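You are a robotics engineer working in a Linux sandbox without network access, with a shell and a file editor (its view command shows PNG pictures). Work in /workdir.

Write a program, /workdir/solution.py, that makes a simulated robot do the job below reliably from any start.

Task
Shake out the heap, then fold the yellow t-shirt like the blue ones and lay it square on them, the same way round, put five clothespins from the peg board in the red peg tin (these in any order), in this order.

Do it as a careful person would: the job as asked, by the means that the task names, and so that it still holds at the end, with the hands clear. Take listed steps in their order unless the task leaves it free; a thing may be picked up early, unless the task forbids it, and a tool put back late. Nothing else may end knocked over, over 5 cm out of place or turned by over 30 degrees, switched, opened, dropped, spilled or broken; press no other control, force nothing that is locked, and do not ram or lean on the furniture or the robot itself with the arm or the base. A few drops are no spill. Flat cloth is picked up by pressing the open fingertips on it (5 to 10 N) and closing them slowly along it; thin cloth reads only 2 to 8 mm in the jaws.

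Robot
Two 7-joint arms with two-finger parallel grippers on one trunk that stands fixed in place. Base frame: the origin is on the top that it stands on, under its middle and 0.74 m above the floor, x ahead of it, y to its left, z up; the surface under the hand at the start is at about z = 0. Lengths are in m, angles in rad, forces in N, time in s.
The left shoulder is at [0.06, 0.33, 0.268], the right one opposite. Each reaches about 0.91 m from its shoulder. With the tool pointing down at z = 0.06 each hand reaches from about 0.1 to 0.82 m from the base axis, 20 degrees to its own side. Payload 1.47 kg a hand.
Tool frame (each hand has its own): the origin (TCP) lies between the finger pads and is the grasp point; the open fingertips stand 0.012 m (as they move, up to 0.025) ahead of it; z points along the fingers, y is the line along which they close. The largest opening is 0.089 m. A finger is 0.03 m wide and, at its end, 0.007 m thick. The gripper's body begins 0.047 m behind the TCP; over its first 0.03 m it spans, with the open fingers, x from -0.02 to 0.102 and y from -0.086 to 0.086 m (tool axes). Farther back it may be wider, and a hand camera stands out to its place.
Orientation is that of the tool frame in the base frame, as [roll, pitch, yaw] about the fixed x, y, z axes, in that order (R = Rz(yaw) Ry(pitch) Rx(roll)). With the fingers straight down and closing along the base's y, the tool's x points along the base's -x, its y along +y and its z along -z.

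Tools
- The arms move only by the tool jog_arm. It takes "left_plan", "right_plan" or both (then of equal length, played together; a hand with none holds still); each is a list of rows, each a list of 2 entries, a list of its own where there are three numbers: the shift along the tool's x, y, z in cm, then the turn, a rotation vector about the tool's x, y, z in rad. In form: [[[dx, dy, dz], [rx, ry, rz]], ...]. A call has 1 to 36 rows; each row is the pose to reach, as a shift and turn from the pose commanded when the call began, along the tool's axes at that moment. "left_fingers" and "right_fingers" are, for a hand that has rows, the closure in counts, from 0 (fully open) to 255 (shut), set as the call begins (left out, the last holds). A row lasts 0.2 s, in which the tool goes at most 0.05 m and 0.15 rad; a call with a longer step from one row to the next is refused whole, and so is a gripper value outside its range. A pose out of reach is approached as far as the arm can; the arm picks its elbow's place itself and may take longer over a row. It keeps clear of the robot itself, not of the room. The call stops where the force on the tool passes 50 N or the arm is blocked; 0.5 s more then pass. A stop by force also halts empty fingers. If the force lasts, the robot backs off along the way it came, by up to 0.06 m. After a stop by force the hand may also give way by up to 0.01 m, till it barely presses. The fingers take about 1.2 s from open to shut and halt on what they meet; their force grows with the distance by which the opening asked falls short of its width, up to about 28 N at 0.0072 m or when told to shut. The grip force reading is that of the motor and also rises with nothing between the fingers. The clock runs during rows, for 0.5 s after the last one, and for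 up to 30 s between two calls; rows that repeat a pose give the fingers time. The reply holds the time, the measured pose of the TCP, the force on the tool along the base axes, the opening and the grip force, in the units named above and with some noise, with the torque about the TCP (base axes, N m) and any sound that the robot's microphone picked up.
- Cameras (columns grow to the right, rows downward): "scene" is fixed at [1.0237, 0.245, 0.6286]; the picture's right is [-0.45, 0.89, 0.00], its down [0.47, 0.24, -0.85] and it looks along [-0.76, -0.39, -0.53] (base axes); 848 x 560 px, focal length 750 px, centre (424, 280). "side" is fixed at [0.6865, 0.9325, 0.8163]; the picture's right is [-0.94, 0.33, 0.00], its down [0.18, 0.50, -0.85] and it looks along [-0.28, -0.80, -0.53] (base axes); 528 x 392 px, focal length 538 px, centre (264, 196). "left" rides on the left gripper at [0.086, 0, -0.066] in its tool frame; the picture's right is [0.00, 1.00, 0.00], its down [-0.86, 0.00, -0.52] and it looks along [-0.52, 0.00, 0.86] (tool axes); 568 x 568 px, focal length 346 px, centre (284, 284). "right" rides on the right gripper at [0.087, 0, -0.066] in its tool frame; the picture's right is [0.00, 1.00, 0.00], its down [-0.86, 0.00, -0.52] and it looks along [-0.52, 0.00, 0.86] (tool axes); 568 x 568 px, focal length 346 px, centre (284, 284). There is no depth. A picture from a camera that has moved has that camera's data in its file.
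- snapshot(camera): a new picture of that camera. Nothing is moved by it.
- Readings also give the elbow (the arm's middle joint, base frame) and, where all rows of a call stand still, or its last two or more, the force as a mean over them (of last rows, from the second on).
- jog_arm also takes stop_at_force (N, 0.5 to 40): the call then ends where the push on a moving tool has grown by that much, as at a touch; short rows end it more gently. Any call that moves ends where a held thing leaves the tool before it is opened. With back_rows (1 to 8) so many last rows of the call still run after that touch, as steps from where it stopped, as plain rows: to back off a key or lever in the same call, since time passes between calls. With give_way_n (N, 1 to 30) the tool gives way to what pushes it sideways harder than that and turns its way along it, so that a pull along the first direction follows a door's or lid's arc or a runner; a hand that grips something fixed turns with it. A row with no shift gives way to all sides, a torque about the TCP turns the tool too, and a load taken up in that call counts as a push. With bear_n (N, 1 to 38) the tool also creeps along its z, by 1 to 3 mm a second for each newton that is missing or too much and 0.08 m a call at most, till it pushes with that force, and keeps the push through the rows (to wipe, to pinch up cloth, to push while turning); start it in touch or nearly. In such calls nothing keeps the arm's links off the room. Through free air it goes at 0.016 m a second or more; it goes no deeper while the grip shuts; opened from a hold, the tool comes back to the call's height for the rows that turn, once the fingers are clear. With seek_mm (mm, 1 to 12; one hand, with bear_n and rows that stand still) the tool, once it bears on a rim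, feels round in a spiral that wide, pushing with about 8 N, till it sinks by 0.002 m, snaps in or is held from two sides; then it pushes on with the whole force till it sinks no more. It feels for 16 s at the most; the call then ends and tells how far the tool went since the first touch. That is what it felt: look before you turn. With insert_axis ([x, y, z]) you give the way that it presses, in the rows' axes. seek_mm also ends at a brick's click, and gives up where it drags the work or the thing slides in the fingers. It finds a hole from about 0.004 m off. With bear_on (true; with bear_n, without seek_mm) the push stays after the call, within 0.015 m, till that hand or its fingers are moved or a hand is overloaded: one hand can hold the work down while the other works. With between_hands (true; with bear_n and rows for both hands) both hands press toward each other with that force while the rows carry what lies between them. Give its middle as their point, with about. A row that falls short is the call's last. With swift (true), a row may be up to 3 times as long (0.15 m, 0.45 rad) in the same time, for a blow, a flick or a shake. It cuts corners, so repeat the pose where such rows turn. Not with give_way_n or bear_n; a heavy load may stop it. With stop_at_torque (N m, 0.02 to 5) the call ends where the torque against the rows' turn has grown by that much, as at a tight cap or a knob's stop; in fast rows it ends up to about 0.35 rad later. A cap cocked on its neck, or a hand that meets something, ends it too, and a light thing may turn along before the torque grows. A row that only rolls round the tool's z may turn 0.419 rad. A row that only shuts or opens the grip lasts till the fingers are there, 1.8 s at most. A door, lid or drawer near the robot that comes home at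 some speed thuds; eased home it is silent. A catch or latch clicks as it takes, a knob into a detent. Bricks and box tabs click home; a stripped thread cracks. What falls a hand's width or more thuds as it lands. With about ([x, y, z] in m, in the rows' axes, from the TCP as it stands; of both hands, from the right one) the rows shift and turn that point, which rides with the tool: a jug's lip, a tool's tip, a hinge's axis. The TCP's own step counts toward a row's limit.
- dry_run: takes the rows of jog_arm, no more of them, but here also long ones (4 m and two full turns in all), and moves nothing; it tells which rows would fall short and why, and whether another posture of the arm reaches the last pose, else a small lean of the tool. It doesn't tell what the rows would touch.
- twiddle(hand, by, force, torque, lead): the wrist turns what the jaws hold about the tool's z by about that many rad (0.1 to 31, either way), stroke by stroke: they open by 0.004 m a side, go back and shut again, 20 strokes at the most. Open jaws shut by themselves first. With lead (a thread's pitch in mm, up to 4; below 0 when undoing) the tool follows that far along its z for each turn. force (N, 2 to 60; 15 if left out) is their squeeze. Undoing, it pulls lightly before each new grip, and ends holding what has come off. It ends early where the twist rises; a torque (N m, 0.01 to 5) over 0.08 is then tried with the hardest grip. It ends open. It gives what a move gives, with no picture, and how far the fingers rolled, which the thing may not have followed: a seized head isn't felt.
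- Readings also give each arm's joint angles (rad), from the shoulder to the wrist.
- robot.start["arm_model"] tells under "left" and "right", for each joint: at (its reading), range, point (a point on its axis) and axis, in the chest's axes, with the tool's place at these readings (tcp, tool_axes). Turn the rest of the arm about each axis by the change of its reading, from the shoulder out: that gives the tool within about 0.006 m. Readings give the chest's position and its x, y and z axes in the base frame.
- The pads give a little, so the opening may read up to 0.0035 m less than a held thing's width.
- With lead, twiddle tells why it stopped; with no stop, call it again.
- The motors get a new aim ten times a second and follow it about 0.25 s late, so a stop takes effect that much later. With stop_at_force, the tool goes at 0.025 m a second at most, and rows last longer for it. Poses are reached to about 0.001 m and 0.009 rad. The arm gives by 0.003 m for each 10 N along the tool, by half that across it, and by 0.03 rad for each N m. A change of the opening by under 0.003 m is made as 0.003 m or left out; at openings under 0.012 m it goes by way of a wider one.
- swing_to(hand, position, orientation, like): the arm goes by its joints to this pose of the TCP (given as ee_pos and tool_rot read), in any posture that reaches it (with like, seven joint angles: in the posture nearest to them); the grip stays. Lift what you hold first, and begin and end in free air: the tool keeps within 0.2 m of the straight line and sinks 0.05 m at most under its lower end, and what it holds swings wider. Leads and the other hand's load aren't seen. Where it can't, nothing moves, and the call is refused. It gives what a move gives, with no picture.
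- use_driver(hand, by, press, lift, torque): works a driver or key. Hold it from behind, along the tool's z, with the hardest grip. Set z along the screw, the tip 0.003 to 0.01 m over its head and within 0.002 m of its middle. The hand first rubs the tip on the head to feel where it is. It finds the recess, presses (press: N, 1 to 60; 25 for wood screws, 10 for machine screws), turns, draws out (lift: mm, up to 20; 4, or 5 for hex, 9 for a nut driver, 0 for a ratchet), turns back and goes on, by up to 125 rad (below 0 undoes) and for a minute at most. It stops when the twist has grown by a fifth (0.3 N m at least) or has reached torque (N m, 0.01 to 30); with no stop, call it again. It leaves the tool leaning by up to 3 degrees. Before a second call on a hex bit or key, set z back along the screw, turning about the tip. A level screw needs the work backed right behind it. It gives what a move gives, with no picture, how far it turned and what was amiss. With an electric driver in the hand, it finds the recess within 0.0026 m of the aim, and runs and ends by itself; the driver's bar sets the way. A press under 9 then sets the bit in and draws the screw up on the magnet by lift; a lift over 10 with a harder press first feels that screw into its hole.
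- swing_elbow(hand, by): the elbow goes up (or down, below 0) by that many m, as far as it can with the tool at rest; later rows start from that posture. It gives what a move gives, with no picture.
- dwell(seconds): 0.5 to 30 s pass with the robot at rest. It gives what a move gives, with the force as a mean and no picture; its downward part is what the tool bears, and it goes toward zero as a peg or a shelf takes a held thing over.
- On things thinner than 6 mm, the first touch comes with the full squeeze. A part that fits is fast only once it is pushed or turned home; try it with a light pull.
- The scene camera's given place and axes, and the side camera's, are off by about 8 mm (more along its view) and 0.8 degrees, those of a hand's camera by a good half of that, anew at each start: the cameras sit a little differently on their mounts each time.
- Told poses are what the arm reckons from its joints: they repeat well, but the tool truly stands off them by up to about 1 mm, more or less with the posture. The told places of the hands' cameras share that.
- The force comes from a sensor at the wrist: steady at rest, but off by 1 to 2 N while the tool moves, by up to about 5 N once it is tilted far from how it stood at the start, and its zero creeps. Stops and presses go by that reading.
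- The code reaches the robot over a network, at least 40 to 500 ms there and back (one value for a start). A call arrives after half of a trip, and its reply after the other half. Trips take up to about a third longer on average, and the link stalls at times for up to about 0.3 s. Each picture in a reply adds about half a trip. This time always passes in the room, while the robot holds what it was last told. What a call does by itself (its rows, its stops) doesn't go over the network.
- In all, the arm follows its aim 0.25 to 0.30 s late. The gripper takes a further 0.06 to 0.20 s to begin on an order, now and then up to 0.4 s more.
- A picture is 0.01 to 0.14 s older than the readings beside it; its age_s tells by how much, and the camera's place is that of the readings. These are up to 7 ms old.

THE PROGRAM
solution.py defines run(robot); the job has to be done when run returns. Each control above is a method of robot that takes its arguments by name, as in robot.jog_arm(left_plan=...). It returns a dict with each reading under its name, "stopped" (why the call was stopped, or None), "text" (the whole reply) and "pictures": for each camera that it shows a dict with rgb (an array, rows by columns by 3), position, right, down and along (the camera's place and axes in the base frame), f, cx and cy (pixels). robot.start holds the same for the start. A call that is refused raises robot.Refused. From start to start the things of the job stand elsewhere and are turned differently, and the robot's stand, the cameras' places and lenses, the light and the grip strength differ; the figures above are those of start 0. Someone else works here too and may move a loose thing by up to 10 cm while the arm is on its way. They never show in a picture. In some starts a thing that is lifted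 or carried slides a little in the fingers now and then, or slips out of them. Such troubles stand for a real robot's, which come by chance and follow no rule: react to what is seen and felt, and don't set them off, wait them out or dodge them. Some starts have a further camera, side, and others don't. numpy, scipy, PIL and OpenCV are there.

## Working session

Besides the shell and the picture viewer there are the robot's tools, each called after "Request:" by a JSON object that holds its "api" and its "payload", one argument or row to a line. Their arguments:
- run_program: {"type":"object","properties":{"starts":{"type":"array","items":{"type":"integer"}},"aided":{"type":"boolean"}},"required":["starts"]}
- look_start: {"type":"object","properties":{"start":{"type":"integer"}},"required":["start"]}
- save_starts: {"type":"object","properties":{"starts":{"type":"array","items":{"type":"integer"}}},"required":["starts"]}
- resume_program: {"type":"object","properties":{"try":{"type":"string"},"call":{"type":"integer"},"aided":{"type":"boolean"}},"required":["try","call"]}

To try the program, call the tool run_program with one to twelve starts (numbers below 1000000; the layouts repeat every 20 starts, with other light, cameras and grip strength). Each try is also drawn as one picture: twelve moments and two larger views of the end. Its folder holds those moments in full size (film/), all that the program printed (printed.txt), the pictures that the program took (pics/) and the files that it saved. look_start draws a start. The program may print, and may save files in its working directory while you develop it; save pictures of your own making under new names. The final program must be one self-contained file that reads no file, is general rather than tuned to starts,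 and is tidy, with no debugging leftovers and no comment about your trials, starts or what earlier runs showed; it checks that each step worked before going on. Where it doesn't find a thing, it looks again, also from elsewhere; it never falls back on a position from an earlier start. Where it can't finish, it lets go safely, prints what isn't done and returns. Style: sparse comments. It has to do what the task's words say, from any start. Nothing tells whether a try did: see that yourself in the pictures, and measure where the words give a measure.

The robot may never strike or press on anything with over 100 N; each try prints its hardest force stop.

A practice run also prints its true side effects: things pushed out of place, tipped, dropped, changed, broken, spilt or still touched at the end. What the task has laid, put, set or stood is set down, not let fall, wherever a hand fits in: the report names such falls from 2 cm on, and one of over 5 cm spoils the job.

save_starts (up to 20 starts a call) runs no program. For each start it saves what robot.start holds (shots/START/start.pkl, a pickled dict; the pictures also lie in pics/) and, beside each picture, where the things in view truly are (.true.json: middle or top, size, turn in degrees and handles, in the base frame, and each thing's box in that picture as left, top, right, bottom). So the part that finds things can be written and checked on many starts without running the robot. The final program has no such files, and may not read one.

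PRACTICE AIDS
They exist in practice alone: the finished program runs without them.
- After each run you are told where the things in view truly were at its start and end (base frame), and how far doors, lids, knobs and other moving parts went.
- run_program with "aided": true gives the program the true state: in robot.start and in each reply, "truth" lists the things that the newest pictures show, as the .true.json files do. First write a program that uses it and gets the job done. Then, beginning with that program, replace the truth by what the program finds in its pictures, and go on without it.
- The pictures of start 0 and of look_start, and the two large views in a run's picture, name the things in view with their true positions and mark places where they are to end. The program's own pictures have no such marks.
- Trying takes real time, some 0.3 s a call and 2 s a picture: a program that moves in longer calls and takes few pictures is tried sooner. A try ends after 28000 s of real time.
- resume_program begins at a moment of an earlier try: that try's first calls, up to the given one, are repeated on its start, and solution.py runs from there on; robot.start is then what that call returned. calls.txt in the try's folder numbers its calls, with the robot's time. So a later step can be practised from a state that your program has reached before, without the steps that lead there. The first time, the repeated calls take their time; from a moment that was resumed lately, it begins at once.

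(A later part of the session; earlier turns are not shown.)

```bash
cd /workdir/dev; cat base.py kin.py; cat mk.sh sh.sh dbg.py
```

```text
"""Shake out and fold the yellow t-shirt, lay it on the blue pile, then put the clothespins in the tin."""
import time  # DBG
from types import SimpleNamespace

import cv2
import numpy as np
from scipy import ndimage as ndi
from scipy.spatial.transform import Rotation as Rot

HANDS = ("left", "right")
DOWN = np.diag([1.0, -1.0, -1.0])
WIDE, WRIST, MAST_LEAN = 0.0888, 0.247, 0.185
LEANS = [0] + [0.05 * k * s for k in range(1, 25) for s in (1, -1)]
PILE_TOP, TIN_TOP, TIN_FLOOR, BOARD_TOP, PEG = 0.042, 0.05, 0.004, 0.008, 0.016


class Mishap(Exception):
    """A step did not go as planned."""


def rot(v):
    return Rot.from_rotvec(v).as_matrix()


def rz(a):
    return rot([0, 0, a])


def turn2(a):
    return np.array([[np.cos(a), -np.sin(a)], [np.sin(a), np.cos(a)]])


def wrap(a):
    return (a + np.pi) % (2 * np.pi) - np.pi


def norm(v):
    return np.linalg.norm(v, axis=-1)


def unit(v):
    return np.asarray(v, float) / max(norm(v), 1e-9)


def heading(v):
    return np.arctan2(v[1], v[0])


def tilt(angle, toward):
    return rot([angle * np.sin(toward), -angle * np.cos(toward), 0])


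def down(yaw=0.0, pitch=0.0):
    """Fingers down with the camera on the side given by yaw, then swung by pitch toward that side."""
    return tilt(pitch, yaw) @ rz(yaw) @ DOWN


def split(R):
    """A tool rotation as its yaw and the rotation vector of its lean."""
    axis = np.cross([0, 0, -1.0], R[:, 2])
    lean = unit(axis) * np.arctan2(norm(axis), -R[2, 2])
    return heading(rot(-lean) @ R[:, 0]), lean


def tip(opening):
    """How far the fingertips stand ahead of the TCP."""
    return 0.025 - 0.013 * (opening / WIDE) ** 2


def over(xy, z, yaw=0.0):
    """The tool pose at which the hand camera looks straight down from this place."""
    R = down(yaw, 0.546)
    return np.r_[xy, z] - R @ [0.086, 0, -0.066], R


def project(pic, P):
    d = np.asarray(P, float) - pic["position"]
    z = d @ pic["along"]
    return np.stack([pic["cx"] + pic["f"] * (d @ pic["right"]) / z, pic["cy"] + pic["f"] * (d @ pic["down"]) / z], -1)


class Bot:
    """The two arms, moved by absolute poses."""

    def __init__(self, robot):
        self.robot, self.last = robot, robot.start
        self.cmd = {h: self.pose(h) for h in HANDS}
        self.arm = {h: Arm(robot.start, h) for h in HANDS}
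        self.base = {h: self.arm[h].pts[0] for h in HANDS}
        self.asked = {h: self.opening(h) for h in HANDS}
        self.offset = {}

    def pose(self, h):
        return np.array(self.last[h + "_ee_pos"], float), Rot.from_euler("xyz", self.last[h + "_tool_rot"]).as_matrix()

    def opening(self, h):
        return self.last[h + "_opening"]

    def holds(self, h):
        return self.asked[h] == 0 and self.opening(h) > 0.001

    def force(self, h):
        return np.array(self.last[h + "_wrist_force"], float)

    def push(self, h):
        return -self.force(h) @ self.cmd[h][1][:, 2]

    def azimuth(self, h, p, R=DOWN):
        return heading(np.asarray(p)[:2] - WRIST * R[:2, 2] - self.base[h][:2])

    def shifted(self, h, shift):
        """The present pose moved by shift, leaning otherwise if reach demands it."""
        p, R = self.cmd[h]
        leans = (tilt(angle, self.azimuth(h, p)) @ R for angle in LEANS[:13])
        return p + shift, next((Q for Q in leans if self.reaches(h, p + shift, Q)), R)

    def above(self, h, z):
        return self.shifted(h, [0, 0, z - self.cmd[h][0][2]]) if self.cmd[h][0][2] < z else self.cmd[h]

    def tips_at(self, h, xy, z, yaw, opening=0.0, level=False, pitch=0.0):
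        """The pose with the fingertips at xy, z that leans no more than reach demands; level keeps both tips at one height."""
        toward, R0 = yaw if level else self.azimuth(h, xy), down(yaw, pitch)
        for angle in LEANS + [0]:
            R = tilt(angle, toward) @ R0
            p = np.r_[xy, z + 0.015 * abs(R[2, 0])] - tip(opening) * R[:, 2]
            if self.reaches(h, p, R):
                break
        return p, R

    def reaches(self, h, p, R):
        w = p - WRIST * R[:, 2] - self.base[h]
        return 0.195 < norm(w - 0.076 * unit(w - (w @ R[:, 2]) * R[:, 2])) < 0.625 and norm(w[:2]) > 0.16

    def play(self, paths, fingers=None, **kw):
        """paths: for each hand a list of (position, rotation), one a row. fingers: the opening for each hand."""
        n = max(len(p) for p in paths.values())
        for s in range(0, n, 36):
            args, goal = dict(kw), {}
            for h, path in paths.items():
                path = (list(path) + [path[-1]] * (n - len(path)))[s:s + 36]
                p0, R0 = self.cmd[h]
                args[h + "_plan"] = [[(R0.T @ (p - p0) * 100).tolist(), Rot.from_matrix(R0.T @ R).as_rotvec().tolist()] for p, R in path]
                goal[h] = path[-1]
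                if fingers and h in fingers and s == 0:
                    args[h + "_fingers"] = max(0, int(255 * (1 - fingers[h] / WIDE)))
                    self.asked[h] = fingers[h]
            try:
                self.last = self.robot.jog_arm(**args)
            except self.robot.Refused as refusal:
                raise Mishap(f"a move was refused: {refusal}")
            stopped, short = self.last["stopped"], False
            for h, (q, Q) in goal.items():
                p, R = self.pose(h)
                exact = not stopped and "bear_n" not in kw and norm(p - q) < 0.003 and Rot.from_matrix(R.T @ Q).magnitude() < 0.03
                self.cmd[h] = (q, Q) if exact else (p, R)
                short |= norm(p - q) > 0.05
            if stopped and "stop_at_force" in kw:
                break
            if stopped or short:
                raise Mishap(stopped or "a move fell short")

    def rows(self, h, start, goal, n):
        """n poses from start to goal, turning the way that the wrist allows."""
        (p0, R0), (p1, R1) = start, goal
        (y0, l0), (y1, l1) = split(R0), split(R1)
        a0, a1 = self.azimuth(h, p0, R0), self.azimuth(h, p1, R1)
        if start is self.cmd[h]:
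            a0 += self.last[h + "_joint angles"][6] * (0.5 if h == "left" else -0.5)
        y0 = a0 + wrap(y0 - a0)
        y1 = y0 + wrap(y1 - y0) if abs(wrap(y1 - y0)) < 0.35 else a1 + wrap(y1 - a1)
        return [(p0 + (p1 - p0) * t, rot(l0 + (l1 - l0) * t) @ rz(y0 + (y1 - y0) * t) @ DOWN) for t in np.arange(1, n + 1) / n]

    def go(self, ways, step=0.048, fingers=None, hold=0, **kw):
        """Straight through waypoints, as many for each hand; step is the length of a row."""
        turn = 0.14
        if step > 0.05:
            kw["swift"], turn = True, 0.36
        paths, at = {h: [] for h in ways}, dict(self.cmd)
        for goals in zip(*ways.values()):
            n = 1
            for h, goal in zip(ways, goals):
                Rs = [at[h][1]] + [R for _, R in self.rows(h, at[h], goal, 8)]
                angle = 8 * max(Rot.from_matrix(A.T @ B).magnitude() for A, B in zip(Rs, Rs[1:]))
                n = max(n, int(np.ceil(max(norm(goal[0] - at[h][0]) / step, angle / turn))))
            for h, goal in zip(ways, goals):
                paths[h] += self.rows(h, at[h], goal, n)
                at[h] = goal
        self.play({h: p + p[-1:] * hold for h, p in paths.items()}, fingers, **kw)

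    def set_fingers(self, hands, opening):
        self.play({h: [self.cmd[h]] for h in hands}, {h: opening for h in hands})

    def bear(self, hands, force):
        """Press on what lies just below; gives the reading at which that force stands."""
        level = float(np.clip(force + np.mean([self.zero[h] for h in hands]), 1, 20))
        for _ in range(5):
            self.play({h: [self.cmd[h]] * 3 for h in hands}, bear_n=level)
            if all(self.push(h) > level - 0.35 * force for h in hands):
                break
        return level

    def tare(self):
        self.zero = {h: self.push(h) for h in HANDS}

    def swing(self, h, pose):
        """Go to a pose by the joints, into the posture with the elbow up."""
        p, R = pose
        az, sign = self.azimuth(h, p, R), -1 if h == "left" else 1
        q = self.arm[h].ik(p, R, [sign * az, 0, 0, 1.7, 0, 1.4, np.clip(sign * wrap(az - split(R)[0]), -2.9, 2.9)])
        try:
            self.last = self.robot.swing_to(hand=h, position=p.tolist(), orientation=Rot.from_matrix(R).as_euler("xyz").tolist(), like=q.tolist())
        except self.robot.Refused:
            return
        self.cmd[h] = self.pose(h)

    def snap(self, camera):
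        pic = dict(self.robot.snapshot(camera=camera)["pictures"][camera])
        if camera in HANDS:
            pic["fingers"] = finger_mask(pic, *self.pose(camera), self.opening(camera))
        if camera in self.offset:
            pic["position"] = pic["position"] - np.r_[turn2(heading(pic["right"])) @ self.offset[camera], 0]
        return pic

    def view(self, h, xy, z, yaw=0.0):
        self.go({h: [self.above(h, 0.13), over(xy, z, yaw)]}, step=0.12, fingers={} if self.holds(h) else {h: WIDE}, hold=1)
        pic = self.snap(h)
        self.raise_elbow(h)
        return pic

    def at_ease(self, h):
        q = self.last[h + "_joint angles"]
        return q[1] > -1.6 and abs(q[2]) < 1.15 and q[3] > 0.6

    def raise_elbow(self, h):
        if not self.at_ease(h) and not self.holds(h):
            self.swing(h, self.cmd[h])

    def clear_mast(self, h):
        """With the tool at rest, lift an elbow that has swung in toward the mast."""
        joints = self.arm[h].fk(np.array(self.last[h + "_joint angles"]))[2]
        forearm = np.linspace(joints[3], joints[5], 20)
        if norm(forearm[:, :2] + np.outer(forearm[:, 2], [MAST_LEAN, 0])).min() < 0.16:
            try:
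                self.last = self.robot.swing_elbow(hand=h, by=0.2)
            except self.robot.Refused as refusal:
                raise Mishap(f"the elbow is too near the mast: {refusal}")

    def calibrate(self, h, xy, z, turn):
        """Two views from one place, turned about the vertical, show how the camera is off."""
        turned, plain = self.view(h, xy, z, turn), self.view(h, xy, z)
        offset = camera_offset(plain, turned)
        self.offset[h] = self.offset.get(h, 0) + turn2(-heading(plain["right"])) @ offset
        log('offset', h, offset)  # DBG
        return turned
class Arm:
    """Forward and inverse kinematics from the robot's own arm model."""

    def __init__(self, start, h):
        start = start if 'arm_model' in start else MODEL  # DBG
        m = start["arm_model"][h]
        C, c = np.array(start["chest axes"]).T, np.array(start["chest position"])
        self.at = np.array(m["at"])
        self.lo, self.hi = np.array(m["range"]).T
        self.pts = np.array(m["point"]) @ C.T + c
        self.axes = np.array(m["axis"]) @ C.T
        self.axes /= np.linalg.norm(self.axes, axis=1)[:, None]
        self.tcp = C @ m["tcp"] + c
        self.R = Rot.from_matrix(C @ np.array(m["tool_axes"]).T).as_matrix()
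        self.K = [np.cross(np.eye(3), a) for a in self.axes]

    def fk(self, q):
        R, t, pts, axes = np.eye(3), np.zeros(3), [], []
        for p, a, K, d in zip(self.pts, self.axes, self.K, q - self.at):
            pts.append(R @ p + t)
            axes.append(R @ a)
            Q = np.eye(3) + np.sin(d) * K + (1 - np.cos(d)) * K @ K
            t = t + R @ (p - Q @ p)
            R = R @ Q
        return R @ self.tcp + t, R @ self.R, np.array(pts), np.array(axes)

    def ik(self, p, R, q):
        q = np.array(q, float)
        for _ in range(60):
            p0, R0, pts, axes = self.fk(q)
            e = np.r_[p - p0, 0.3 * Rot.from_matrix(R @ R0.T).as_rotvec()]
            J = np.vstack([np.cross(axes, p - pts).T, 0.3 * axes.T])
            Ji = J.T @ np.linalg.inv(J @ J.T + 1e-4 * np.eye(6))
            dq = Ji @ e - (np.eye(7) - Ji @ J) @ (q * [0, 0, 0.5, 0, 0.1, 0, 0])
            q = np.clip(q + dq / max(1, np.abs(dq).max() / 0.4), self.lo + 0.03, self.hi - 0.03)
            if np.abs(dq).max() < 2e-3:
                break
        return q
#!/bin/bash
cd /workdir/dev; cat base.py kin.py see.py model.py find.py dbg.py job.py peg.py "$@" > ../solution.py; python3 -m py_compile ../solution.py; date
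#!/bin/bash
# sh.sh run starts...: one line of states, then packets
r=$1; shift
for s in "$@"; do echo "== $s"; python3 - /workdir/runs/${r}_start$s/log.txt <<'PY'
import re,sys
n=0; out=''
for l in open(sys.argv[1]):
    m=re.match(r'\[(\d+)\]',l)
    if m: n=m.group(1); continue
    if l.startswith('STATE'):
        w=l.split(); out+=' %s:%s%s%s%s'%(n,w[1][:5],'/F' if w[3]=='True' else '','/h' if 'hem ((' in l else '','/up' if 'up True' in l else '')
    elif l.startswith('ready'): out+='(l%s)'%l.split()[4][2:]
    elif l.startswith(('packet','RESULT','redo','MISHAP','REFUSED','FOLD')):
        if out: print(out[:600]); out=''
        l=re.sub(r'packet \[.*?\] \S+','packet',l.strip()).replace('the folded shirt ','')
        print(n,l[:150].replace('0.0','.0').replace(' 0.',' .'))
if out: print(out[:600])
PY
done
MODEL = {'arm_model': {'left': {'at': [0.70023, -0.29915, 0.11676, 1.93208, 0.03456, 1.50744, -2.33263], 'range': [[-3.05433, 3.05433], [-2.02458, 2.05949], [-3.05433, 3.05433], [-0.05236, 3.15905], [-3.05433, 3.05433], [-1.65806, 3.10669], [-3.05433, 3.05433]], 'point': [[0.06, 0.33, 0.0], [0.06, 0.33, 0.0], [-0.006, 0.3856, 0.28], [0.0281, 0.3489, 0.2954], [0.2654, 0.096, 0.3508], [0.2654, 0.096, 0.3508], [0.3178, 0.041, 0.2537]], 'axis': [[0.0, 0.0, -1.0], [0.6443, 0.7647, 0.0], [0.2254, -0.1899, -0.9556], [0.7251, 0.6878, 0.0343], [-0.6884, 0.7225, 0.064], [0.724, 0.6898, -0.0001], [0.0006, -0.0004, 1.0]], 'slides': [False, False, False, False, False, False, False], 'tcp': [0.3177, 0.041, 0.1039], 'tool_axes': [[-1.0, 0.0007, 0.0006], [0.0007, 1.0, 0.0004], [-0.0006, 0.0004, -1.0]]}, 'right': {'at': [1.21876, -0.91857, -0.6737, 2.25758, -0.52081, 1.66539, -2.42863], 'range': [[-3.05433, 3.05433], [-2.02458, 2.05949], [-3.05433, 3.05433], [-0.05236, 3.15905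], [-3.05433, 3.05433], [-1.65806, 3.10669], [-3.05433, 3.05433]], 'point': [[0.06, -0.33, 0.0], [0.06, -0.33, 0.0], [-0.0203, -0.5486, 0.1779], [0.019, -0.5365, 0.2105], [0.2974, -0.347, 0.3101], [0.2974, -0.347, 0.3101], [0.3549, -0.2972, 0.2131]], 'axis': [[0.0, 0.0, 1.0], [-0.9387, 0.3448, 0.0], [-0.2741, -0.746, 0.6069], [-0.603, 0.6249, 0.4959], [0.7531, 0.6509, 0.0955], [-0.654, 0.7565, 0.0006], [0.0004, 0.0012, -1.0]], 'slides': [False, False, False, False, False, False, False], 'tcp': [0.3549, -0.297, 0.0633], 'tool_axes': [[-1.0, 0.0001, -0.0004], [0.0001, 1.0, 0.0012], [0.0004, 0.0012, -1.0]]}}, 'chest axes': [[1.0, -0.0002, 0.0], [0.0002, 1.0, 0.0], [0.0, 0.0, 1.0]], 'chest position': [-0.0001, 0.0001, 0.2681]}
np.set_printoptions(precision=3, suppress=True, linewidth=220)


def log(*a):
    with open('log.txt', 'a') as f:
        print(*[str(v).replace('np.float64', '').replace('np.float32', '').replace('array', '') for v in a], file=f)


class Log:
    def __init__(self, robot):
        self._r, self.start, self.Refused, self._t0, self._n = robot, robot.start, robot.Refused, time.time(), 0
        self.truth = robot.start.get('truth', [])
        Log.me = self

    def __getattr__(self, name):
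        fn = getattr(self._r, name)

        def call(**kw):
            try:
                r = fn(**kw)
            except self.Refused as e:
                self._n += 1
                log('REFUSED', name, e)
                raise
            self._n += 1
            self.truth = r.get('truth', self.truth)
            s = f"[{self._n}] {name} real={time.time() - self._t0:.0f} t={r.get('time_s')} "
            s += ' '.join(f'{k}={len(v) if k.endswith("plan") else v}' for k, v in kw.items() if k not in ('position', 'orientation', 'like', 'about'))
            if r.get('stopped'):
                s += ' STOP:' + str(r['stopped'])
            for h in HANDS:
                if (h + '_plan' in kw or kw.get('hand') == h) and h + '_ee_pos' in r:
                    s += f"\n      {h[0]} p={r[h + '_ee_pos']} o={r[h + '_opening']} F={r[h + '_wrist_force']} q={r[h + '_joint angles']} ez={r[h + '_elbow'][2]}"
            extra = [l for l in r['text'].split('\n') if not l.startswith(('left_', 'right_', 'chest', 'time_s', 'taken', 'left joints', 'right joints'))]
            if extra:
                s += '\n      ' + ' | '.join(extra)
            log(s)
            return r
        return call

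    def tee(self):
        return next((t for t in self.truth if 'yellow' in t['name']), None)


def tee():
    t = Log.me.tee()
    return '' if t is None else f"\n   TRUE c={t['centre']} own={t['own_corners']} neck={t['neck']} top={t['top_z']} corners={t['corners']}"
def true(name, near=(0, 0)):
    ts = [t for t in Log.me.truth if t['name'] == name]
    if not ts:
        return ''
    t = min(ts, key=lambda t: norm(np.array(t.get('centre', t.get('top', [9, 9]))[:2]) - near))
    return f"TRUE {t.get('centre')} {t.get('yaw', '')}"
```

```bash
cd /workdir/dev; sed -n 210,275p job.py; cat find.py
```

```text
        b.go({h: [b.shifted(h, [0, 0, 0.014])] for h in HANDS}, step=0.025)
        out = lambda h, d: b.shifted(h, np.r_[d * SIDE[h] * frame.u, 0])
        lack = np.array([max(0.262 - k * frame.uv(tips[h])[0], 0.01) for h, k in SIDE.items()])
        room = np.array([next((d for d in np.arange(0, 0.1, 0.005) if self.hands.crowding(out(h, d + 0.005), 0.02)), 0.1) for h in HANDS])
        b.go({h: [out(h, d)] for h, d in zip(HANDS, np.minimum(lack + np.maximum(lack - room, 0)[::-1], room))}, step=0.005, stop_at_force=P["pull"])
        log('check stretch', lack, room, [frame.uv(b.cmd[h][0]) for h in HANDS], [b.force(h) for h in HANDS], [b.opening(h) for h in HANDS])  # DBG
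        b.go({h: [b.shifted(h, np.r_[-k * 0.006 * frame.u, -0.005])] for h, k in SIDE.items()})
        self.hands.release({h: k * frame.u for h, k in SIDE.items()}, length=0.03)

    def site(self, shape, span, turns, reach=(), best=0.0, room=0.05):
        """Where to lay a shape, given from the line between the hands, with the most room round it."""
        x, y, a = (m.reshape(-1, 1, 1) for m in np.meshgrid(np.arange(0.16, 0.46, 0.01), np.arange(0.0, 0.36, 0.01), turns))
        o, v, u = np.dstack([x, y]), np.dstack([np.cos(a), np.sin(a)]), np.dstack([np.sin(a), -np.cos(a)])
        at = lambda pts: o + np.array(pts)[:, :1] * u + np.array(pts)[:, 1:] * v
        rim = np.vstack([shape + (np.roll(shape, 1, 0) - shape) * t for t in (0, 0.25, 0.5, 0.75)])
        grips = at([[s * span / 2, 0] for s in (-1, 1)])
        clear = np.min([sample(self.room.to_thing, at(rim)).min(1), sample(self.room.to_thing, at(rim * [1, 1.08])).min(1) + 0.02,
                        sample(self.room.to_edge, at(rim)).min(1) + 0.03, sample(self.room.to_thing, grips).min(1) - 0.045], 0)
        score = np.minimum(clear, room) - 0.02 * abs(a.ravel() - best) - np.maximum(0.19 - np.minimum(sample(self.room.posts, grips), norm(grips) - 0.035).min(1), 0)
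        score -= 0.01 * norm(at([shape.mean(0)])[:, 0] - HANG)
        for h, point in reach:
            r = norm(at([point])[:, 0] - self.bot.base[h][:2])
            score -= 0.25 * np.maximum(0.23 - r, 0) + 0.6 * np.maximum(r - 0.67, 0)
        k = np.argmax(score)
        log('site', o[k, 0], round(a[k, 0, 0], 2), 'clear', round(clear[k], 3), 'score', round(score[k], 3))  # DBG
        return Box(o[k, 0], v[k, 0], 0, 0)

    def shake(self, hands):
        b = self.bot
        b.play({h: [(b.cmd[h][0] - [0, 0, drop], b.cmd[h][1]) for drop in (0.1, 0.1, 0, 0) * 2] for h in hands}, swift=True)

    def by_tip(self, cloth, tips):
        """Lift by one corner, shake, and lay the shirt out as a rope, whose two ends are true corners."""
        b, h = self.bot, "left"
        grips = [self.hands.grip(h, p, cloth.inward(p)) for p in tips[:6] or [cloth.edge[0]]]
        g = min(enumerate(grips), key=lambda kg: kg[1].cost + 0.2 * kg[0] + self.rng.uniform(0, 0.3) + 3 * (kg[1].xy[1] < -0.08))[1]
        on_top = g.cost > 3
        g = self.hands.top_grip(cloth) if on_top else g
        self.hands.pinch(g, z=0.07 if sample(self.room.to_thing, g.xy) < 0.01 else 0.01)
        shape = np.array([[0.03, -0.03], [0.09, 0.25], [0.08, 0.5], [-0.08, 0.5], [-0.09, 0.25], [-0.03, -0.03]])
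        site = self.site(shape, 0, np.arange(-0.4, 0.6, 0.1), [(h, (0, 0)), (h, (0, 0.5))], best=0.3, room=0.07)
        yaw = site.yaw + np.pi / 2 * np.sign(g.yaw - b.azimuth(h, g.xy))
        b.go({h: [b.tips_at(h, g.xy, 0.42, g.yaw) if on_top else b.above(h, 0.2), b.tips_at(h, [0.55, 0.2], 0.65, yaw)]}, step=0.08)
        self.shake([h])
        if not b.holds(h):
            raise Mishap("the shirt slipped")
        b.go({h: [b.tips_at(h, site.xy(0, 0.56), 0.53, yaw), b.tips_at(h, site.xy(0, 0.28), 0.28, yaw), b.tips_at(h, site.c, 0.02, yaw)]}, step=0.06)
        self.hands.release({h: -site.v})

    def hang(self, points, inwards, hem=False):
        """Pinch two points, lift them, draw the cloth between them taut and shake it."""
        b = self.bot
        order = (0, 1) if (points[0] - points[1]) @ [0.6, 1] > 0 else (1, 0)
        (p, q), inwards = [points[k] for k in order], [inwards[k] for k in order]
        a0, grips = heading(p - q) - np.pi / 2, []
        for h, here, there, inward in zip(HANDS, (p, q), (q, p), inwards):
            def aloft(g, toward=unit(there - here)):
                return g.yaw - a0 + (0 if hem else wrap(heading(toward) - heading(g.inward)))

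            def extra(g, toward=unit(there - here)):
                facing = max(turn2(g.yaw)[:, 0] @ toward, SIDE[g.h] * np.sin(aloft(g)))
                strain = 2 * max(0, abs(aloft(g) - b.azimuth(g.h, HANG - [0.15, SIDE[g.h] * 0.17])) - 2.2)
                return strain + (-0.1 * facing if hem else 2 * max(0, facing - 0.4) * (norm(p - q) < 0.38))

            grips.append(self.hands.grip(h, here, inward, inset=0.028 if hem else 0.038, extra=extra))
            grips[-1].aloft = aloft(grips[-1])


def camera_offset(a, b):
    """How far the first of two views from one place, turned about the vertical, puts things off."""
    views = []
    for pic in (a, b):
        rgb, ok = plan_view(pic, 0.0)
        g = np.log(rgb.astype(np.float32).sum(2) + 30)
        g = np.clip(cv2.GaussianBlur(g, (0, 0), 0.8) - cv2.GaussianBlur(g, (0, 0), 4), -0.06, 0.06)
        near = norm(GRID - pic["position"][:2]) < 0.45 * pic["position"][2]
        views.append(g * (ok & near))
    i, j = np.rint(cell(a["position"])).astype(int)
    A, B = (np.pad(v, 160)[i:i + 320, j:j + 320] for v in views)
    score = cv2.matchTemplate(B, A[20:-20, 20:-20], cv2.TM_CCOEFF_NORMED)
    fine = cv2.resize(score, None, fx=5, fy=5, interpolation=cv2.INTER_CUBIC)
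    shift = ((np.array(np.unravel_index(np.argmax(fine), fine.shape)) + 0.5) / 5 - 20.5) * RES
    offset = np.linalg.solve(turn2(heading(b["right"]) - heading(a["right"])) - np.eye(2), shift)
    return offset if score.max() > 0.4 else np.zeros(2)


class Box:
    """A rectangle on the table: centre, axis along its length, width, length."""

    def __init__(self, centre, axis, width, length):
        self.c, self.v, self.w, self.l = np.asarray(centre, float), unit(axis), width, length
        self.u = np.array([self.v[1], -self.v[0]])
        self.yaw = heading(self.v)

    @staticmethod
    def round(mask, like=None):
        c, (l, w), a = cv2.minAreaRect(outline(mask).astype(np.float32))
        v = turn2(np.radians(a))[:, 0]
        if (w > l) if like is None else abs(v @ like) < 0.707:
            v, w, l = np.array([-v[1], v[0]]), l, w
        return Box(c, v if like is None or v @ like > 0 else -v, w + RES, l + RES)

    @staticmethod
    def snug(pts, like):
        """The smallest rectangle round an area, leaving out small tabs."""
        boxes = []
        for a in np.radians(np.arange(-25, 25.1, 0.5)):
            box = Box([0, 0], turn2(a) @ like, 0, 0)
            low, high = np.percentile(box.uv(pts), [2, 98], axis=0)
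            boxes.append(Box(box.xy(*(low + high) / 2), box.v, *(high - low) / 0.94))
        return min(boxes, key=lambda box: box.w * box.l)

    def xy(self, u, v):
        return self.c + np.multiply.outer(u, self.u) + np.multiply.outer(v, self.v)

    def uv(self, p):
        return (np.asarray(p)[..., :2] - self.c) @ np.array([self.u, self.v]).T

    def gap(self, p):
        d = np.abs(self.uv(p)) - [self.w / 2, self.l / 2]
        return norm(np.maximum(d, 0)) + np.minimum(d.max(-1), 0)


def blue_mask(pic):
    _, red, warm, ok = tints(pic, PILE_TOP - 0.006)
    core = biggest(opened(ok & (warm < -0.74), 12))
    if area(core) < 0.008:
        return core & False, ok
    return ndi.binary_fill_holes(biggest(opened(ok & grown(core, 12) & (warm < 0.62 * np.median(warm[core])), 2))), ok


def find_pile(pic):
    """The top blue shirt, with its axis from the collar to the fold."""
    mask, ok = blue_mask(pic)
    if not whole(mask, ok):
        return None
    box = Box.round(mask)
    if not (0.15 < box.w < 0.25 and 0.19 < box.l < 0.29):
        return None
    u, v = box.uv(GRID[mask]).T
    notch = [np.max(s * v[abs(u) < 0.4 * box.w]) - np.max(s * v[abs(u) < 0.006]) for s in (1, -1)]
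    # The rounded rims lie in shadow and add to the size that is seen.
    return Box(box.c, box.v * (-1 if notch[0] > notch[1] else 1), box.w + 0.005, box.l + 0.011)


def creases(cloth, box):
    """How steep the shading on a folded shirt is, away from its rim, collar and motif."""
    plain = ~grown(~is_yellow(*chroma(cloth.rgb)), 5) & (box.gap(GRID) < -0.022) & (norm(GRID - box.xy(0, -box.l / 2)) > 0.085)
    light = np.log(cloth.rgb[..., :2].astype(np.float32).sum(2) + 20)
    return np.percentile(ndi.gaussian_gradient_magnitude(light, 1.5)[plain], 97) if plain.any() else 1.0


def blue_beyond(cloth, box):
    """How far blue cloth shows beyond a folded shirt."""
    _, _, warm, ok = tints(cloth.pic, PILE_TOP - 0.006)
    blue = opened(ok & (warm < -0.74), 2)
    gaps = [box.gap(GRID[blob]) for blob in blobs(blue & (box.gap(GRID) < 0.07))]
    return max((g.max() for g in gaps if g.min() < 0.01), default=0.0)


def tin_mask(pic):
    _, red, warm, ok = tints(pic, TIN_TOP)
    mask = ndi.binary_fill_holes(biggest(closed(opened(ok & (red > 0.35), 1), 2)))
    return mask & (area(mask) > 0.006), ok


def find_tin(pic):
    mask, ok = tin_mask(pic)
    box = Box.round(mask) if whole(mask, ok) else None
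    return box if box and 0.085 < box.w < 0.14 and 0.125 < box.l < 0.185 else None


def tin_lies_at(pic, tin):
    _, red, _, ok = tints(pic, TIN_TOP)
    gap = tin.gap(GRID)
    inside, around = (np.mean(red[ok & (abs(gap - d) < 0.004)] > 0.3) for d in (-0.009, 0.011))
    log('peg check', round(inside, 2), round(around, 2))  # DBG
    return inside > 0.45 and around < 0.15


def peg_bars(pic):
    """Light wooden bars with shadow on both sides, and what each lies on."""
    rgb, red, warm, ok = tints(pic, 0.02)
    light = cv2.morphologyEx(np.log(rgb[..., :2].astype(np.float32).sum(2) + 20), cv2.MORPH_CLOSE, disc(1))
    wooden = (ok & (warm > -0.45) & (abs(red) < 0.3) & ~is_yellow(*chroma(rgb))).astype(np.float32)
    ticks = RES * np.arange(-28, 29)
    spots = np.dstack(np.meshgrid(ticks, ticks, indexing="ij"))
    best, angle = np.zeros((2, NX, NY), np.float32)

    def mean(field, *boxes):
        kernels = [np.clip(0.5 - box.gap(spots) / RES, 0, 1).astype(np.float32) for box in boxes]
        return cv2.filter2D(field, -1, sum(s * k / k.sum() for s, k in zip((1, -1), kernels)))

    for a in np.radians(np.arange(0, 180, 6)):
        bar = Box([0, 0], turn2(a)[:, 0], 0.011, 0.094)
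        steps = [mean(light, Box(bar.xy(0, 0), bar.v, 0.011, 0.08), Box(bar.xy(u, 0), bar.v, 0.004, 0.08)) for u in (-0.011, 0.011)]
        score = np.minimum(np.mean(steps, 0), 3 * np.min(steps, 0) + 0.1) * (mean(wooden, bar) > 0.7)
        angle[score > best] = a
        best = np.maximum(best, score)
    for _ in range(24):
        at = np.unravel_index(np.argmax(best), best.shape)
        if best[at] < 0.04:
            return
        bar = Box(GRID[at], turn2(angle[at])[:, 0], PEG, 0.096)
        bar.floor = BOARD_TOP * (np.median(warm[abs(bar.gap(GRID) - 0.008) < 0.003]) < -0.35)
        best[Box(bar.c, bar.v, 0.026, 0.08).gap(GRID) < 0] = 0
        yield bar


def peg_patterns():
    """The top of a clothespin in millimetres, with its neck: on its side, or upright with its slot; head either way."""
    v, u = np.mgrid[-53:54, -12:13]
    solid = (abs(u) < 7.5) & (abs(v) < 48) & (abs(v - 31.5) > 2)
    shapes = [cv2.GaussianBlur(shape.astype(np.float32), (0, 0), 1) for shape in (solid, solid & ((abs(u) > 1) | (v > 4)))]
    return [(way, shape - cv2.GaussianBlur(shape, (0, 0), 4)) for shape in shapes for way in (1, -1)]


def match_peg(pic, bar):
    """The clothespin that lies about where this bar does, if there is one."""
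    light = np.log(pic["rgb"][..., :2].astype(np.float32).sum(2) + 20)
    v, u = np.mgrid[-93:94, -22:23] * 0.001
    patterns, fits = peg_patterns(), []
    for a in np.radians(np.arange(-7.5, 8, 1.5)):
        frame = Box(bar.c, turn2(a) @ bar.v, 0, 0)
        x, y = project(pic, np.dstack([frame.xy(u, v), 0 * u + bar.floor + PEG - 0.001])).astype(np.float32).transpose(2, 0, 1)
        patch = cv2.remap(light, x, y, cv2.INTER_LINEAR, borderMode=cv2.BORDER_REPLICATE)
        sharp = np.tanh((patch - cv2.GaussianBlur(patch, (0, 0), 4)) / 0.15)
        for way, pattern in patterns:
            _, score, _, (i, j) = cv2.minMaxLoc(cv2.matchTemplate(sharp, pattern[::way], cv2.TM_CCOEFF_NORMED))
            fits.append((score, frame.xy(u[0, i + 12], v[j + 53, 0]), frame.v, patch[j:j + 107, i + 7:i + 18].mean(1)[::way]))
    score, centre, axis, spine = max(fits, key=lambda fit: fit[0])
    neck = 80 + np.argmin(spine[80:90])
    if score < 0.53 or min(spine[neck - 8:neck].max(), spine[neck:neck + 9].max()) - spine[neck] < 0.15:
        return None
    peg = Box(centre, axis, PEG, 0.096)
    peg.score, peg.floor = score, bar.floor
    return peg


def find_pegs(pic):
    pegs = []
    for peg in sorted(filter(None, (match_peg(pic, bar) for bar in peg_bars(pic))), key=lambda peg: -peg.score):
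        if norm(peg.c - pic["position"][:2]) < 0.58 * pic["position"][2] and all(other.gap(peg.c) > 0.003 for other in pegs):
            pegs.append(peg)
    return pegs


def shirt_frame(cloth, fit):
    """The flat shirt's own axes, from the middle of its hem toward its collar."""
    frame = Box(fit.keys[:2].mean(0), fit.up, 0, 0)
    for _ in range(3):
        u, v = frame.uv(cloth.edge).T
        sides = [np.median(u[(v > 0.04) & (v < 0.2) & (k * u > 0.06)]) for k in (1, -1)]
        neck = np.mean([cloth.edge[np.argmax(np.where((k * u > 0.02) & (k * u < 0.08), v, -1))] for k in (1, -1)], 0)
        waist = frame.xy(np.mean(sides), 0.12)
        hem = waist + unit(neck - waist) * (np.median(v[(abs(u) < 0.12) & (v < 0.1)]) - 0.12)
        frame = Box(hem, neck - waist, sides[0] - sides[1], norm(neck - hem))
    return frame


def sleeve_tip(cloth, frame, side):
    u, v = frame.uv(cloth.edge).T
    return cloth.edge[np.argmax(np.where(v > 0.2, side * u + 0.1 * v, -1))]


def waist(cloth, frame, side):
    u, v = frame.uv(cloth.edge).T
    return cloth.edge[np.argmax(np.where(abs(v - 0.04) < 0.004, side * u, -1))]


def motif_shows(pic, xy, z, yaw):
    """Whether this camera sees the motif on a shirt that hangs from its hem."""
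    across, drop = np.meshgrid(np.arange(-0.07, 0.07, 0.003), np.arange(0.17, 0.34, 0.003))
    u, v = project(pic, np.dstack([xy + across[..., None] * turn2(yaw)[:, 1], z - drop])).astype(np.float32).transpose(2, 0, 1)
    rg, gb = chroma(cv2.remap(pic["rgb"], u, v, cv2.INTER_LINEAR))
    log('motif', round((rg > np.median(rg) + 0.4).mean(), 3), 'yellow', round(is_yellow(rg, gb).mean(), 2))  # DBG
    return (rg > np.median(rg) + 0.4).mean() > 0.04
```

```bash
cd /workdir/dev; awk '/^\[170\]/,/^\[200\]/' ../runs/029_start112/log.txt | cut -c1-260
```

```text
[170] jog_arm real=1653 t=294.7 swift=True left_plan=6 left_fingers=0 right_plan=6 right_fingers=0
      l p=[0.4863, 0.5059, 0.4986] o=0.0887 F=[-0.3, 0.3, -1.3] q=[-0.044, -0.384, -0.342, 1.817, 0.08, 1.187, -0.403] ez=0.5582
      r p=[0.442, -0.2993, 0.3001] o=0.0884 F=[-0.2, 0.1, 0.4] q=[0.77, -0.398, -0.578, 2.157, -0.222, 1.33, 0.178] ez=0.555
[171] snapshot real=1654 t=None camera=left
packet [0.529 0.499] 7.0 size 0.19 0.209 outer 0.197 0.222 fill 0.949 out 0.009 motif 0.0039 [0.007 0.047] creases 0.051 
RESULT off [0.006 0.005] turn 7.0 edges [ 0.012 -0.004  0.002 -0.003] blue 0.012 the folded shirt has not the size of the blue ones
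redo the folded shirt does not lie square on the pile
[172] jog_arm real=1655 t=295.9 left_plan=1 right_plan=1
      l p=[0.4863, 0.5058, 0.4985] o=0.0887 F=[-0.2, 0.4, -1.3] q=[-0.044, -0.384, -0.342, 1.817, 0.08, 1.187, -0.403] ez=0.5582
      r p=[0.442, -0.2993, 0.3001] o=0.0884 F=[-0.2, 0.2, 0.5] q=[0.77, -0.398, -0.578, 2.157, -0.222, 1.33, 0.178] ez=0.555
[173] jog_arm real=1659 t=298.6 swift=True left_plan=6 left_fingers=0 right_plan=6 right_fingers=0
      l p=[0.3139, 0.1795, 0.4999] o=0.0887 F=[-0.5, 0.6, -1.2] q=[-0.01, -0.941, 0.34, 2.096, 0.14, 1.426, 0.29] ez=0.481
      r p=[0.442, -0.2994, 0.3001] o=0.0884 F=[-0.2, 0.1, 0.4] q=[0.768, -0.398, -0.578, 2.157, -0.222, 1.33, 0.178] ez=0.555
[174] snapshot real=1660 t=None camera=left
flatfit 0.336
STATE None flat False score 0.58 area 0.048 hem False corners [None, None, None, None] len 0.282 up True 
pinch [('left', ([0.625, 0.62 ]), (1.07), 1.57, (0.42))]
[175] jog_arm real=1664 t=302.4 swift=True left_plan=10 left_fingers=125
      l p=[0.6254, 0.622, 0.0827] o=0.0456 F=[-0.2, 0.2, -0.2] q=[-0.405, 0.716, -0.098, 1.447, 0.077, 0.977, 0.55] ez=0.455
[176] jog_arm real=1666 t=303.5 left_plan=2
      l p=[0.6256, 0.6216, 0.0335] o=0.0456 F=[-0.3, 0.4, 0.1] q=[-0.407, 0.792, -0.093, 1.468, 0.087, 0.88, 0.545] ez=0.437
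[177] jog_arm real=1668 t=304.7 bear_n=6.8 left_plan=3
      l p=[0.6256, 0.6215, 0.0241] o=0.0456 F=[-0.5, 0.2, -0.1] q=[-0.407, 0.808, -0.093, 1.47, 0.089, 0.862, 0.543] ez=0.4331
[178] jog_arm real=1670 t=306.5 bear_n=6.8 left_plan=3
      l p=[0.6267, 0.6218, 0.0233] o=0.0456 F=[-2.1, -1.6, 7.5] q=[-0.405, 0.815, -0.093, 1.457, 0.089, 0.869, 0.546] ez=0.4311
[179] jog_arm real=1672 t=308.0 bear_n=6.8 left_plan=4 left_fingers=255 STOP:stopped in row 1 (left hand): the held thing left the tool; the commanded pose is now the measured one
      l p=[0.6268, 0.6227, 0.0243] o=0.0 F=[-0.3, 0.1, -0.2] q=[-0.405, 0.817, -0.094, 1.452, 0.087, 0.876, 0.546] ez=0.4311
      stopped in row 1 (left hand): the held thing left the tool; the commanded pose is now the measured one
MISHAP stopped in row 1 (left hand): the held thing left the tool; the commanded pose is now the measured one
[180] jog_arm real=1674 t=309.4 left_plan=1 left_fingers=168
      l p=[0.627, 0.623, 0.0248] o=0.0299 F=[-0.6, 0.2, 0.0] q=[-0.405, 0.815, -0.094, 1.452, 0.087, 0.876, 0.546] ez=0.4311
[181] jog_arm real=1676 t=311.4 left_plan=3 right_plan=3
      l p=[0.6264, 0.6221, 0.1594] o=0.0299 F=[-0.8, 0.1, -0.3] q=[-0.394, 0.639, -0.115, 1.349, 0.072, 1.157, 0.557] ez=0.4719
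      r p=[0.442, -0.2994, 0.3001] o=0.0884 F=[-0.3, 0.2, 0.4] q=[0.768, -0.398, -0.576, 2.157, -0.222, 1.33, 0.178] ez=0.555
[182] jog_arm real=1680 t=314.5 swift=True left_plan=8 left_fingers=0 right_plan=8 right_fingers=0
      l p=[0.3086, 0.179, 0.4961] o=0.0887 F=[0.0, 0.4, -1.4] q=[0.017, -0.962, 0.337, 2.121, 0.126, 1.417, 0.302] ez=0.4761
      r p=[0.4419, -0.2995, 0.3] o=0.0884 F=[-0.4, 0.3, 0.5] q=[0.768, -0.398, -0.576, 2.157, -0.222, 1.33, 0.178] ez=0.555
[183] snapshot real=1681 t=None camera=left
flatfit 0.337
STATE None flat False score 0.59 area 0.048 hem False corners [None, None, None, None] len 0.282 up True 
pinch [('left', ([0.627, 0.62 ]), (1.05), 1.57, (0.42))]
[184] jog_arm real=1685 t=318.6 swift=True left_plan=10 left_fingers=125
      l p=[0.6268, 0.6217, 0.083] o=0.0456 F=[-0.6, -0.1, 0.3] q=[-0.386, 0.723, -0.12, 1.435, 0.094, 0.988, 0.524] ez=0.453
[185] jog_arm real=1687 t=319.6 left_plan=2
      l p=[0.6269, 0.6221, 0.0333] o=0.0456 F=[-0.3, 0.1, 0.3] q=[-0.389, 0.801, -0.113, 1.454, 0.105, 0.89, 0.517] ez=0.4349
[186] jog_arm real=1688 t=320.9 bear_n=7.3 left_plan=3
      l p=[0.6267, 0.6222, 0.0233] o=0.0459 F=[-0.3, -0.3, 0.6] q=[-0.391, 0.819, -0.113, 1.454, 0.106, 0.873, 0.515] ez=0.4301
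[187] jog_arm real=1691 t=322.9 bear_n=7.3 left_plan=3
      l p=[0.6283, 0.6218, 0.0227] o=0.049 F=[-1.7, -0.8, 7.4] q=[-0.389, 0.822, -0.113, 1.449, 0.108, 0.873, 0.517] ez=0.4289
[188] jog_arm real=1694 t=324.9 bear_n=7.3 left_plan=4 left_fingers=255
      l p=[0.6273, 0.6233, 0.0243] o=0.0 F=[-0.3, 1.4, 7.2] q=[-0.389, 0.817, -0.115, 1.454, 0.108, 0.869, 0.517] ez=0.4309
MISHAP the pinch caught no cloth
[189] jog_arm real=1696 t=327.6 left_plan=1 left_fingers=168
      l p=[0.6274, 0.6229, 0.0249] o=0.0296 F=[0.2, -0.4, 1.4] q=[-0.389, 0.815, -0.115, 1.454, 0.108, 0.871, 0.517] ez=0.4309
[190] jog_arm real=1698 t=329.0 left_plan=3 right_plan=3
      l p=[0.6275, 0.6218, 0.1564] o=0.0299 F=[-0.7, 0.1, 0.2] q=[-0.379, 0.646, -0.136, 1.346, 0.089, 1.154, 0.531] ez=0.4709
      r p=[0.442, -0.2994, 0.3001] o=0.0884 F=[-0.5, 0.3, 0.4] q=[0.768, -0.398, -0.576, 2.157, -0.222, 1.33, 0.178] ez=0.555
[191] jog_arm real=1702 t=332.8 swift=True left_plan=8 left_fingers=0 right_plan=8 right_fingers=0
      l p=[0.3114, 0.1807, 0.4989] o=0.0887 F=[-0.3, 0.0, -1.0] q=[0.033, -0.946, 0.326, 2.112, 0.11, 1.415, 0.314] ez=0.4799
      r p=[0.4421, -0.2994, 0.3001] o=0.0884 F=[-0.5, 0.4, 0.3] q=[0.768, -0.398, -0.576, 2.157, -0.222, 1.328, 0.178] ez=0.555
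[192] snapshot real=1703 t=None camera=left
flatfit 0.337
STATE None flat False score 0.58 area 0.048 hem False corners [None, None, None, None] len 0.281 up True 
pinch [('left', ([0.626, 0.62 ]), (1.08), 1.57, (0.42))]
[193] jog_arm real=1707 t=336.5 swift=True left_plan=10 left_fingers=125
      l p=[0.6255, 0.6213, 0.0807] o=0.0452 F=[-0.7, -0.1, -0.3] q=[-0.374, 0.723, -0.138, 1.442, 0.11, 0.984, 0.545] ez=0.453
[194] jog_arm real=1708 t=337.6 left_plan=2
      l p=[0.627, 0.6208, 0.0326] o=0.0452 F=[-0.1, -0.1, 0.3] q=[-0.375, 0.799, -0.131, 1.459, 0.12, 0.887, 0.538] ez=0.4351
[195] jog_arm real=1709 t=338.8 bear_n=6.7 left_plan=3
      l p=[0.6265, 0.6203, 0.0233] o=0.0452 F=[-1.5, -0.3, 2.9] q=[-0.375, 0.815, -0.131, 1.461, 0.122, 0.873, 0.538] ez=0.431
[196] jog_arm real=1711 t=340.0 bear_n=6.7 left_plan=3
      l p=[0.6268, 0.6204, 0.0232] o=0.0456 F=[-4.4, -2.0, 7.2] q=[-0.375, 0.817, -0.131, 1.457, 0.124, 0.874, 0.538] ez=0.431
[197] jog_arm real=1713 t=341.5 bear_n=6.7 left_plan=4 left_fingers=255 STOP:stopped in row 1 (left hand): the held thing left the tool; the commanded pose is now the measured one
      l p=[0.626, 0.6219, 0.0243] o=0.0 F=[-0.5, -0.7, 1.1] q=[-0.377, 0.815, -0.131, 1.456, 0.122, 0.878, 0.534] ez=0.431
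      stopped in row 1 (left hand): the held thing left the tool; the commanded pose is now the measured one
MISHAP stopped in row 1 (left hand): the held thing left the tool; the commanded pose is now the measured one
[198] jog_arm real=1714 t=343.0 left_plan=1 left_fingers=168
      l p=[0.6269, 0.6229, 0.0253] o=0.0299 F=[-0.5, 0.0, -0.4] q=[-0.379, 0.817, -0.131, 1.45, 0.122, 0.881, 0.534] ez=0.4297
[199] jog_arm real=1715 t=344.2 left_plan=3 right_plan=3
      l p=[0.6262, 0.6213, 0.1592] o=0.0299 F=[-0.6, 0.1, -1.2] q=[-0.365, 0.641, -0.155, 1.349, 0.099, 1.161, 0.552] ez=0.4721
      r p=[0.4421, -0.2994, 0.3001] o=0.0884 F=[-0.3, 0.4, 0.3] q=[0.768, -0.398, -0.576, 2.157, -0.222, 1.33, 0.178] ez=0.555
[200] jog_arm real=1718 t=347.5 swift=True left_plan=8 left_fingers=0 right_plan=8 right_fingers=0
```

```bash
cd /workdir/dev; cat see.py; sed -n 275,285p job.py
```

```text
RES, X0, Y0, NX, NY = 0.002, 0.0, -0.56, 420, 680
GRID = np.dstack(np.meshgrid(X0 + RES * np.arange(NX), Y0 + RES * np.arange(NY), indexing="ij"))


def cell(xy):
    return (np.asarray(xy)[..., :2] - [X0, Y0]) / RES


def sample(field, xy):
    i = np.rint(cell(xy)).astype(int)
    return field[np.clip(i[..., 0], 0, NX - 1), np.clip(i[..., 1], 0, NY - 1)]


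def finger_mask(pic, p, R, opening):
    mask = np.zeros(pic["rgb"].shape[:2], np.uint8)
    for s in (1, -1):
        rings = ((0.022, tip(opening) + 0.006, 0.014), (0.026, -0.02, 0.03), (0.04, -0.045, 0.06))
        pts = np.array([[a * x, s * (opening / 2 + y), z] for x, z, out in rings for a in (1, -1) for y in (-0.008, out)])
        cv2.fillConvexPoly(mask, cv2.convexHull(np.rint(project(pic, p + pts @ R.T)).astype(np.int32)), 1)
    red = cv2.GaussianBlur(pic["rgb"][..., 0], (0, 0), 1)
    mask &= grown(closed(red < 0.55 * np.percentile(red, 70), 5), 3)
    mask[-40:] = 1
    return mask


def plan_view(pic, z):
    """The picture as seen from straight above on the plane at height z, and where it is valid."""
    P = np.dstack([GRID, np.full((NX, NY), z)])
    u, v = project(pic, P).astype(np.float32).transpose(2, 0, 1)
    free = 1 - pic["fingers"]
    free[[0, -1]], free[:, [0, -1]] = 0, 0
    ok = (cv2.remap(free, u, v, cv2.INTER_NEAREST) > 0) & ((P - pic["position"]) @ pic["along"] > 0.02)
    return cv2.remap(pic["rgb"], u, v, cv2.INTER_LINEAR), ok


def chroma(rgb):
    L = np.log(cv2.GaussianBlur(rgb.astype(np.float32), (0, 0), 0.7) + 4)
    return L[..., 0] - L[..., 1], L[..., 1] - L[..., 2]


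def is_yellow(rg, gb):
    return (gb - 1.3 * rg > 0.25) & (gb > 0.55) & (rg > 0.05)


def tints(pic, z):
    """A plan view, its redness and warmth relative to the table's wood, and its valid part."""
    rgb, ok = plan_view(pic, z)
    rg, gb = chroma(rgb)
    wood = ok & ~is_yellow(rg, gb) & (rg > 0.12) & (rg < 0.7) & (gb > 0.12)
    if wood.sum() < 100:
        return rgb, 0 * rg, 0 * rg, ok & False
    return rgb, rg - np.median(rg[wood]), rg + gb - np.median((rg + gb)[wood]), ok


def disc(r):
    return cv2.getStructuringElement(cv2.MORPH_ELLIPSE, (2 * r + 1, 2 * r + 1))


def opened(mask, r):
    return cv2.morphologyEx(mask.astype(np.uint8), cv2.MORPH_OPEN, disc(r)) > 0


def closed(mask, r):
    return cv2.morphologyEx(mask.astype(np.uint8), cv2.MORPH_CLOSE, disc(r)) > 0


def grown(mask, r):
    return cv2.dilate(mask.astype(np.uint8), disc(r)) > 0


def blobs(mask):
    n, lab, stats, _ = cv2.connectedComponentsWithStats(mask.astype(np.uint8))
    return (lab == 1 + k for k in np.argsort(-stats[1:, 4]))


def biggest(mask):
    return next(blobs(mask), mask & False)


def area(mask):
    return mask.sum() * RES ** 2


def outline(mask):
    c = max(cv2.findContours(mask.astype(np.uint8), cv2.RETR_EXTERNAL, cv2.CHAIN_APPROX_NONE)[0], key=len)[:, 0]
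    return GRID[c[:, 1], c[:, 0]]


def hull(mask):
    out = np.zeros(mask.shape, np.uint8)
    if mask.any():
        cv2.fillConvexPoly(out, cv2.convexHull(cv2.findNonZero(mask.astype(np.uint8))), 1)
    return out > 0


def whole(mask, ok):
    return mask.any() and not (grown(mask, 2) & ~ok).any()


def distance(mask):
    """Distance to the mask, negative inside it."""
    outside, inside = (cv2.distanceTransform(m.astype(np.uint8), cv2.DIST_L2, 5) for m in (~mask, mask))
    return np.clip((outside - inside) * RES, -1, 1)


def shirt_mask(rgb, ok):
    """The yellow shirt and the red motif on its chest."""
    rg, gb = chroma(rgb)
    yellow = opened(ok & is_yellow(rg, gb), 1)
    near, motif = grown(biggest(yellow), 3), yellow & False
    for blob in blobs(opened(ok & (rg > 0.75), 1)):
        if area(blob) < 0.007 and near[grown(blob, 3) & ~blob].mean() > 0.5:
            motif |= blob
    return ndi.binary_fill_holes(biggest(closed(yellow | grown(motif, 1), 1))), motif


class Cloth:
    """The yellow shirt in a picture from above."""

    def __init__(self, pic, z=0.004):
        self.pic = pic
        self.rgb, ok = plan_view(pic, z)
        self.mask, self.motif = shirt_mask(self.rgb, ok)
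        self.area = area(self.mask)
        self.found = self.area > 0.004
        if self.found:
            self.whole = whole(self.mask, ok)
            self.edge = outline(self.mask)
            self.pts = GRID[self.mask]
            self.centre = self.pts.mean(0)
            self.fill = cv2.filter2D(self.mask.astype(np.float32), -1, disc(18) / np.float32(disc(18).sum()))

    def corner(self, guess, outward, r=0.04):
        near = self.edge[norm(self.edge - guess) < r]
        p = near[np.argmax(near @ outward)] if len(near) else None
        return p if p is not None and sample(self.fill, p) < 0.42 else None

    def hem(self, a, b, r=0.04):
        """The hem's corners, if they lie free near these two places."""
        along = unit(a - b)
        out = np.array([along[1], -along[0]])
        out *= np.sign(out @ (a - self.centre))
        a, b = self.corner(a, out + along, r), self.corner(b, out - along, r)
        return (a, b) if a is not None and b is not None and 0.235 < norm(a - b) < 0.36 else None

    def inward(self, p, r=0.04):
        return unit(self.pts[norm(self.pts - p) < r].mean(0) - p)

    def ends(self):
        e = self.edge[::2]
        i, j = np.unravel_index(np.argmax(norm(e[:, None] - e)), (len(e), len(e)))
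        return e[i], e[j]

    def tips(self):
        """Corners of the outline, sharpest first."""
        fill, out = sample(self.fill, self.edge), []
        for k in np.argsort(fill):
            if fill[k] < 0.48 and all(norm(self.edge[k] - p) > 0.04 for p in out):
                out.append(self.edge[k])
        return out


class Room:
    """What stands on the table besides the shirt, and where the table ends."""

    def __init__(self, posts):
        self.taken, self.bare = np.zeros((2, NX, NY), bool)
        self.posts = np.min([norm(GRID - p) for p in posts], 0)

    def update(self, pic):
        rgb, red, warm, ok = tints(pic, 0.0)
        ok &= ~grown(shirt_mask(rgb, ok)[0], 3) & (self.posts > 0.12)
        glare = rgb[..., 0] > 240
        thing = ndi.binary_fill_holes(opened(closed(opened(ok & ((warm < -0.3 - 0.2 * glare) | (red > 0.35)), 1), 6), 4))
        self.taken = np.where(ok, thing, self.taken)
        self.bare |= biggest(opened(ok & ~thing, 6))
        table = hull(self.bare) | (GRID[..., 0] < 0.3)
        self.to_edge = distance(~table)
        self.to_thing = np.minimum(distance(self.taken & (self.to_edge > 0.012)), self.posts - 0.075)
            grips[-1].aloft = aloft(grips[-1])
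        self.hands.pinch(*grips)
        self.grips, self.span = grips, norm(grips[0].at - grips[1].at) - 0.015
        mid = (grips[0].at + grips[1].at) / 2
        lift = {g.h: [b.tips_at(g.h, g.at, 0.11, g.yaw)] for g in grips}
        rest = self.path([((mid + HANG) / 2, a0 / 2, 0.36), (HANG, 0, HANG_Z)])
        b.go({h: lift[h] + rest[h] for h in HANDS}, step=0.07, hold=2)
        pull = lambda: (b.force("right")[1] - b.force("left")[1]) / 2
        slack = pull()
        while pull() - slack < 1.5:
            self.span += 0.022
```

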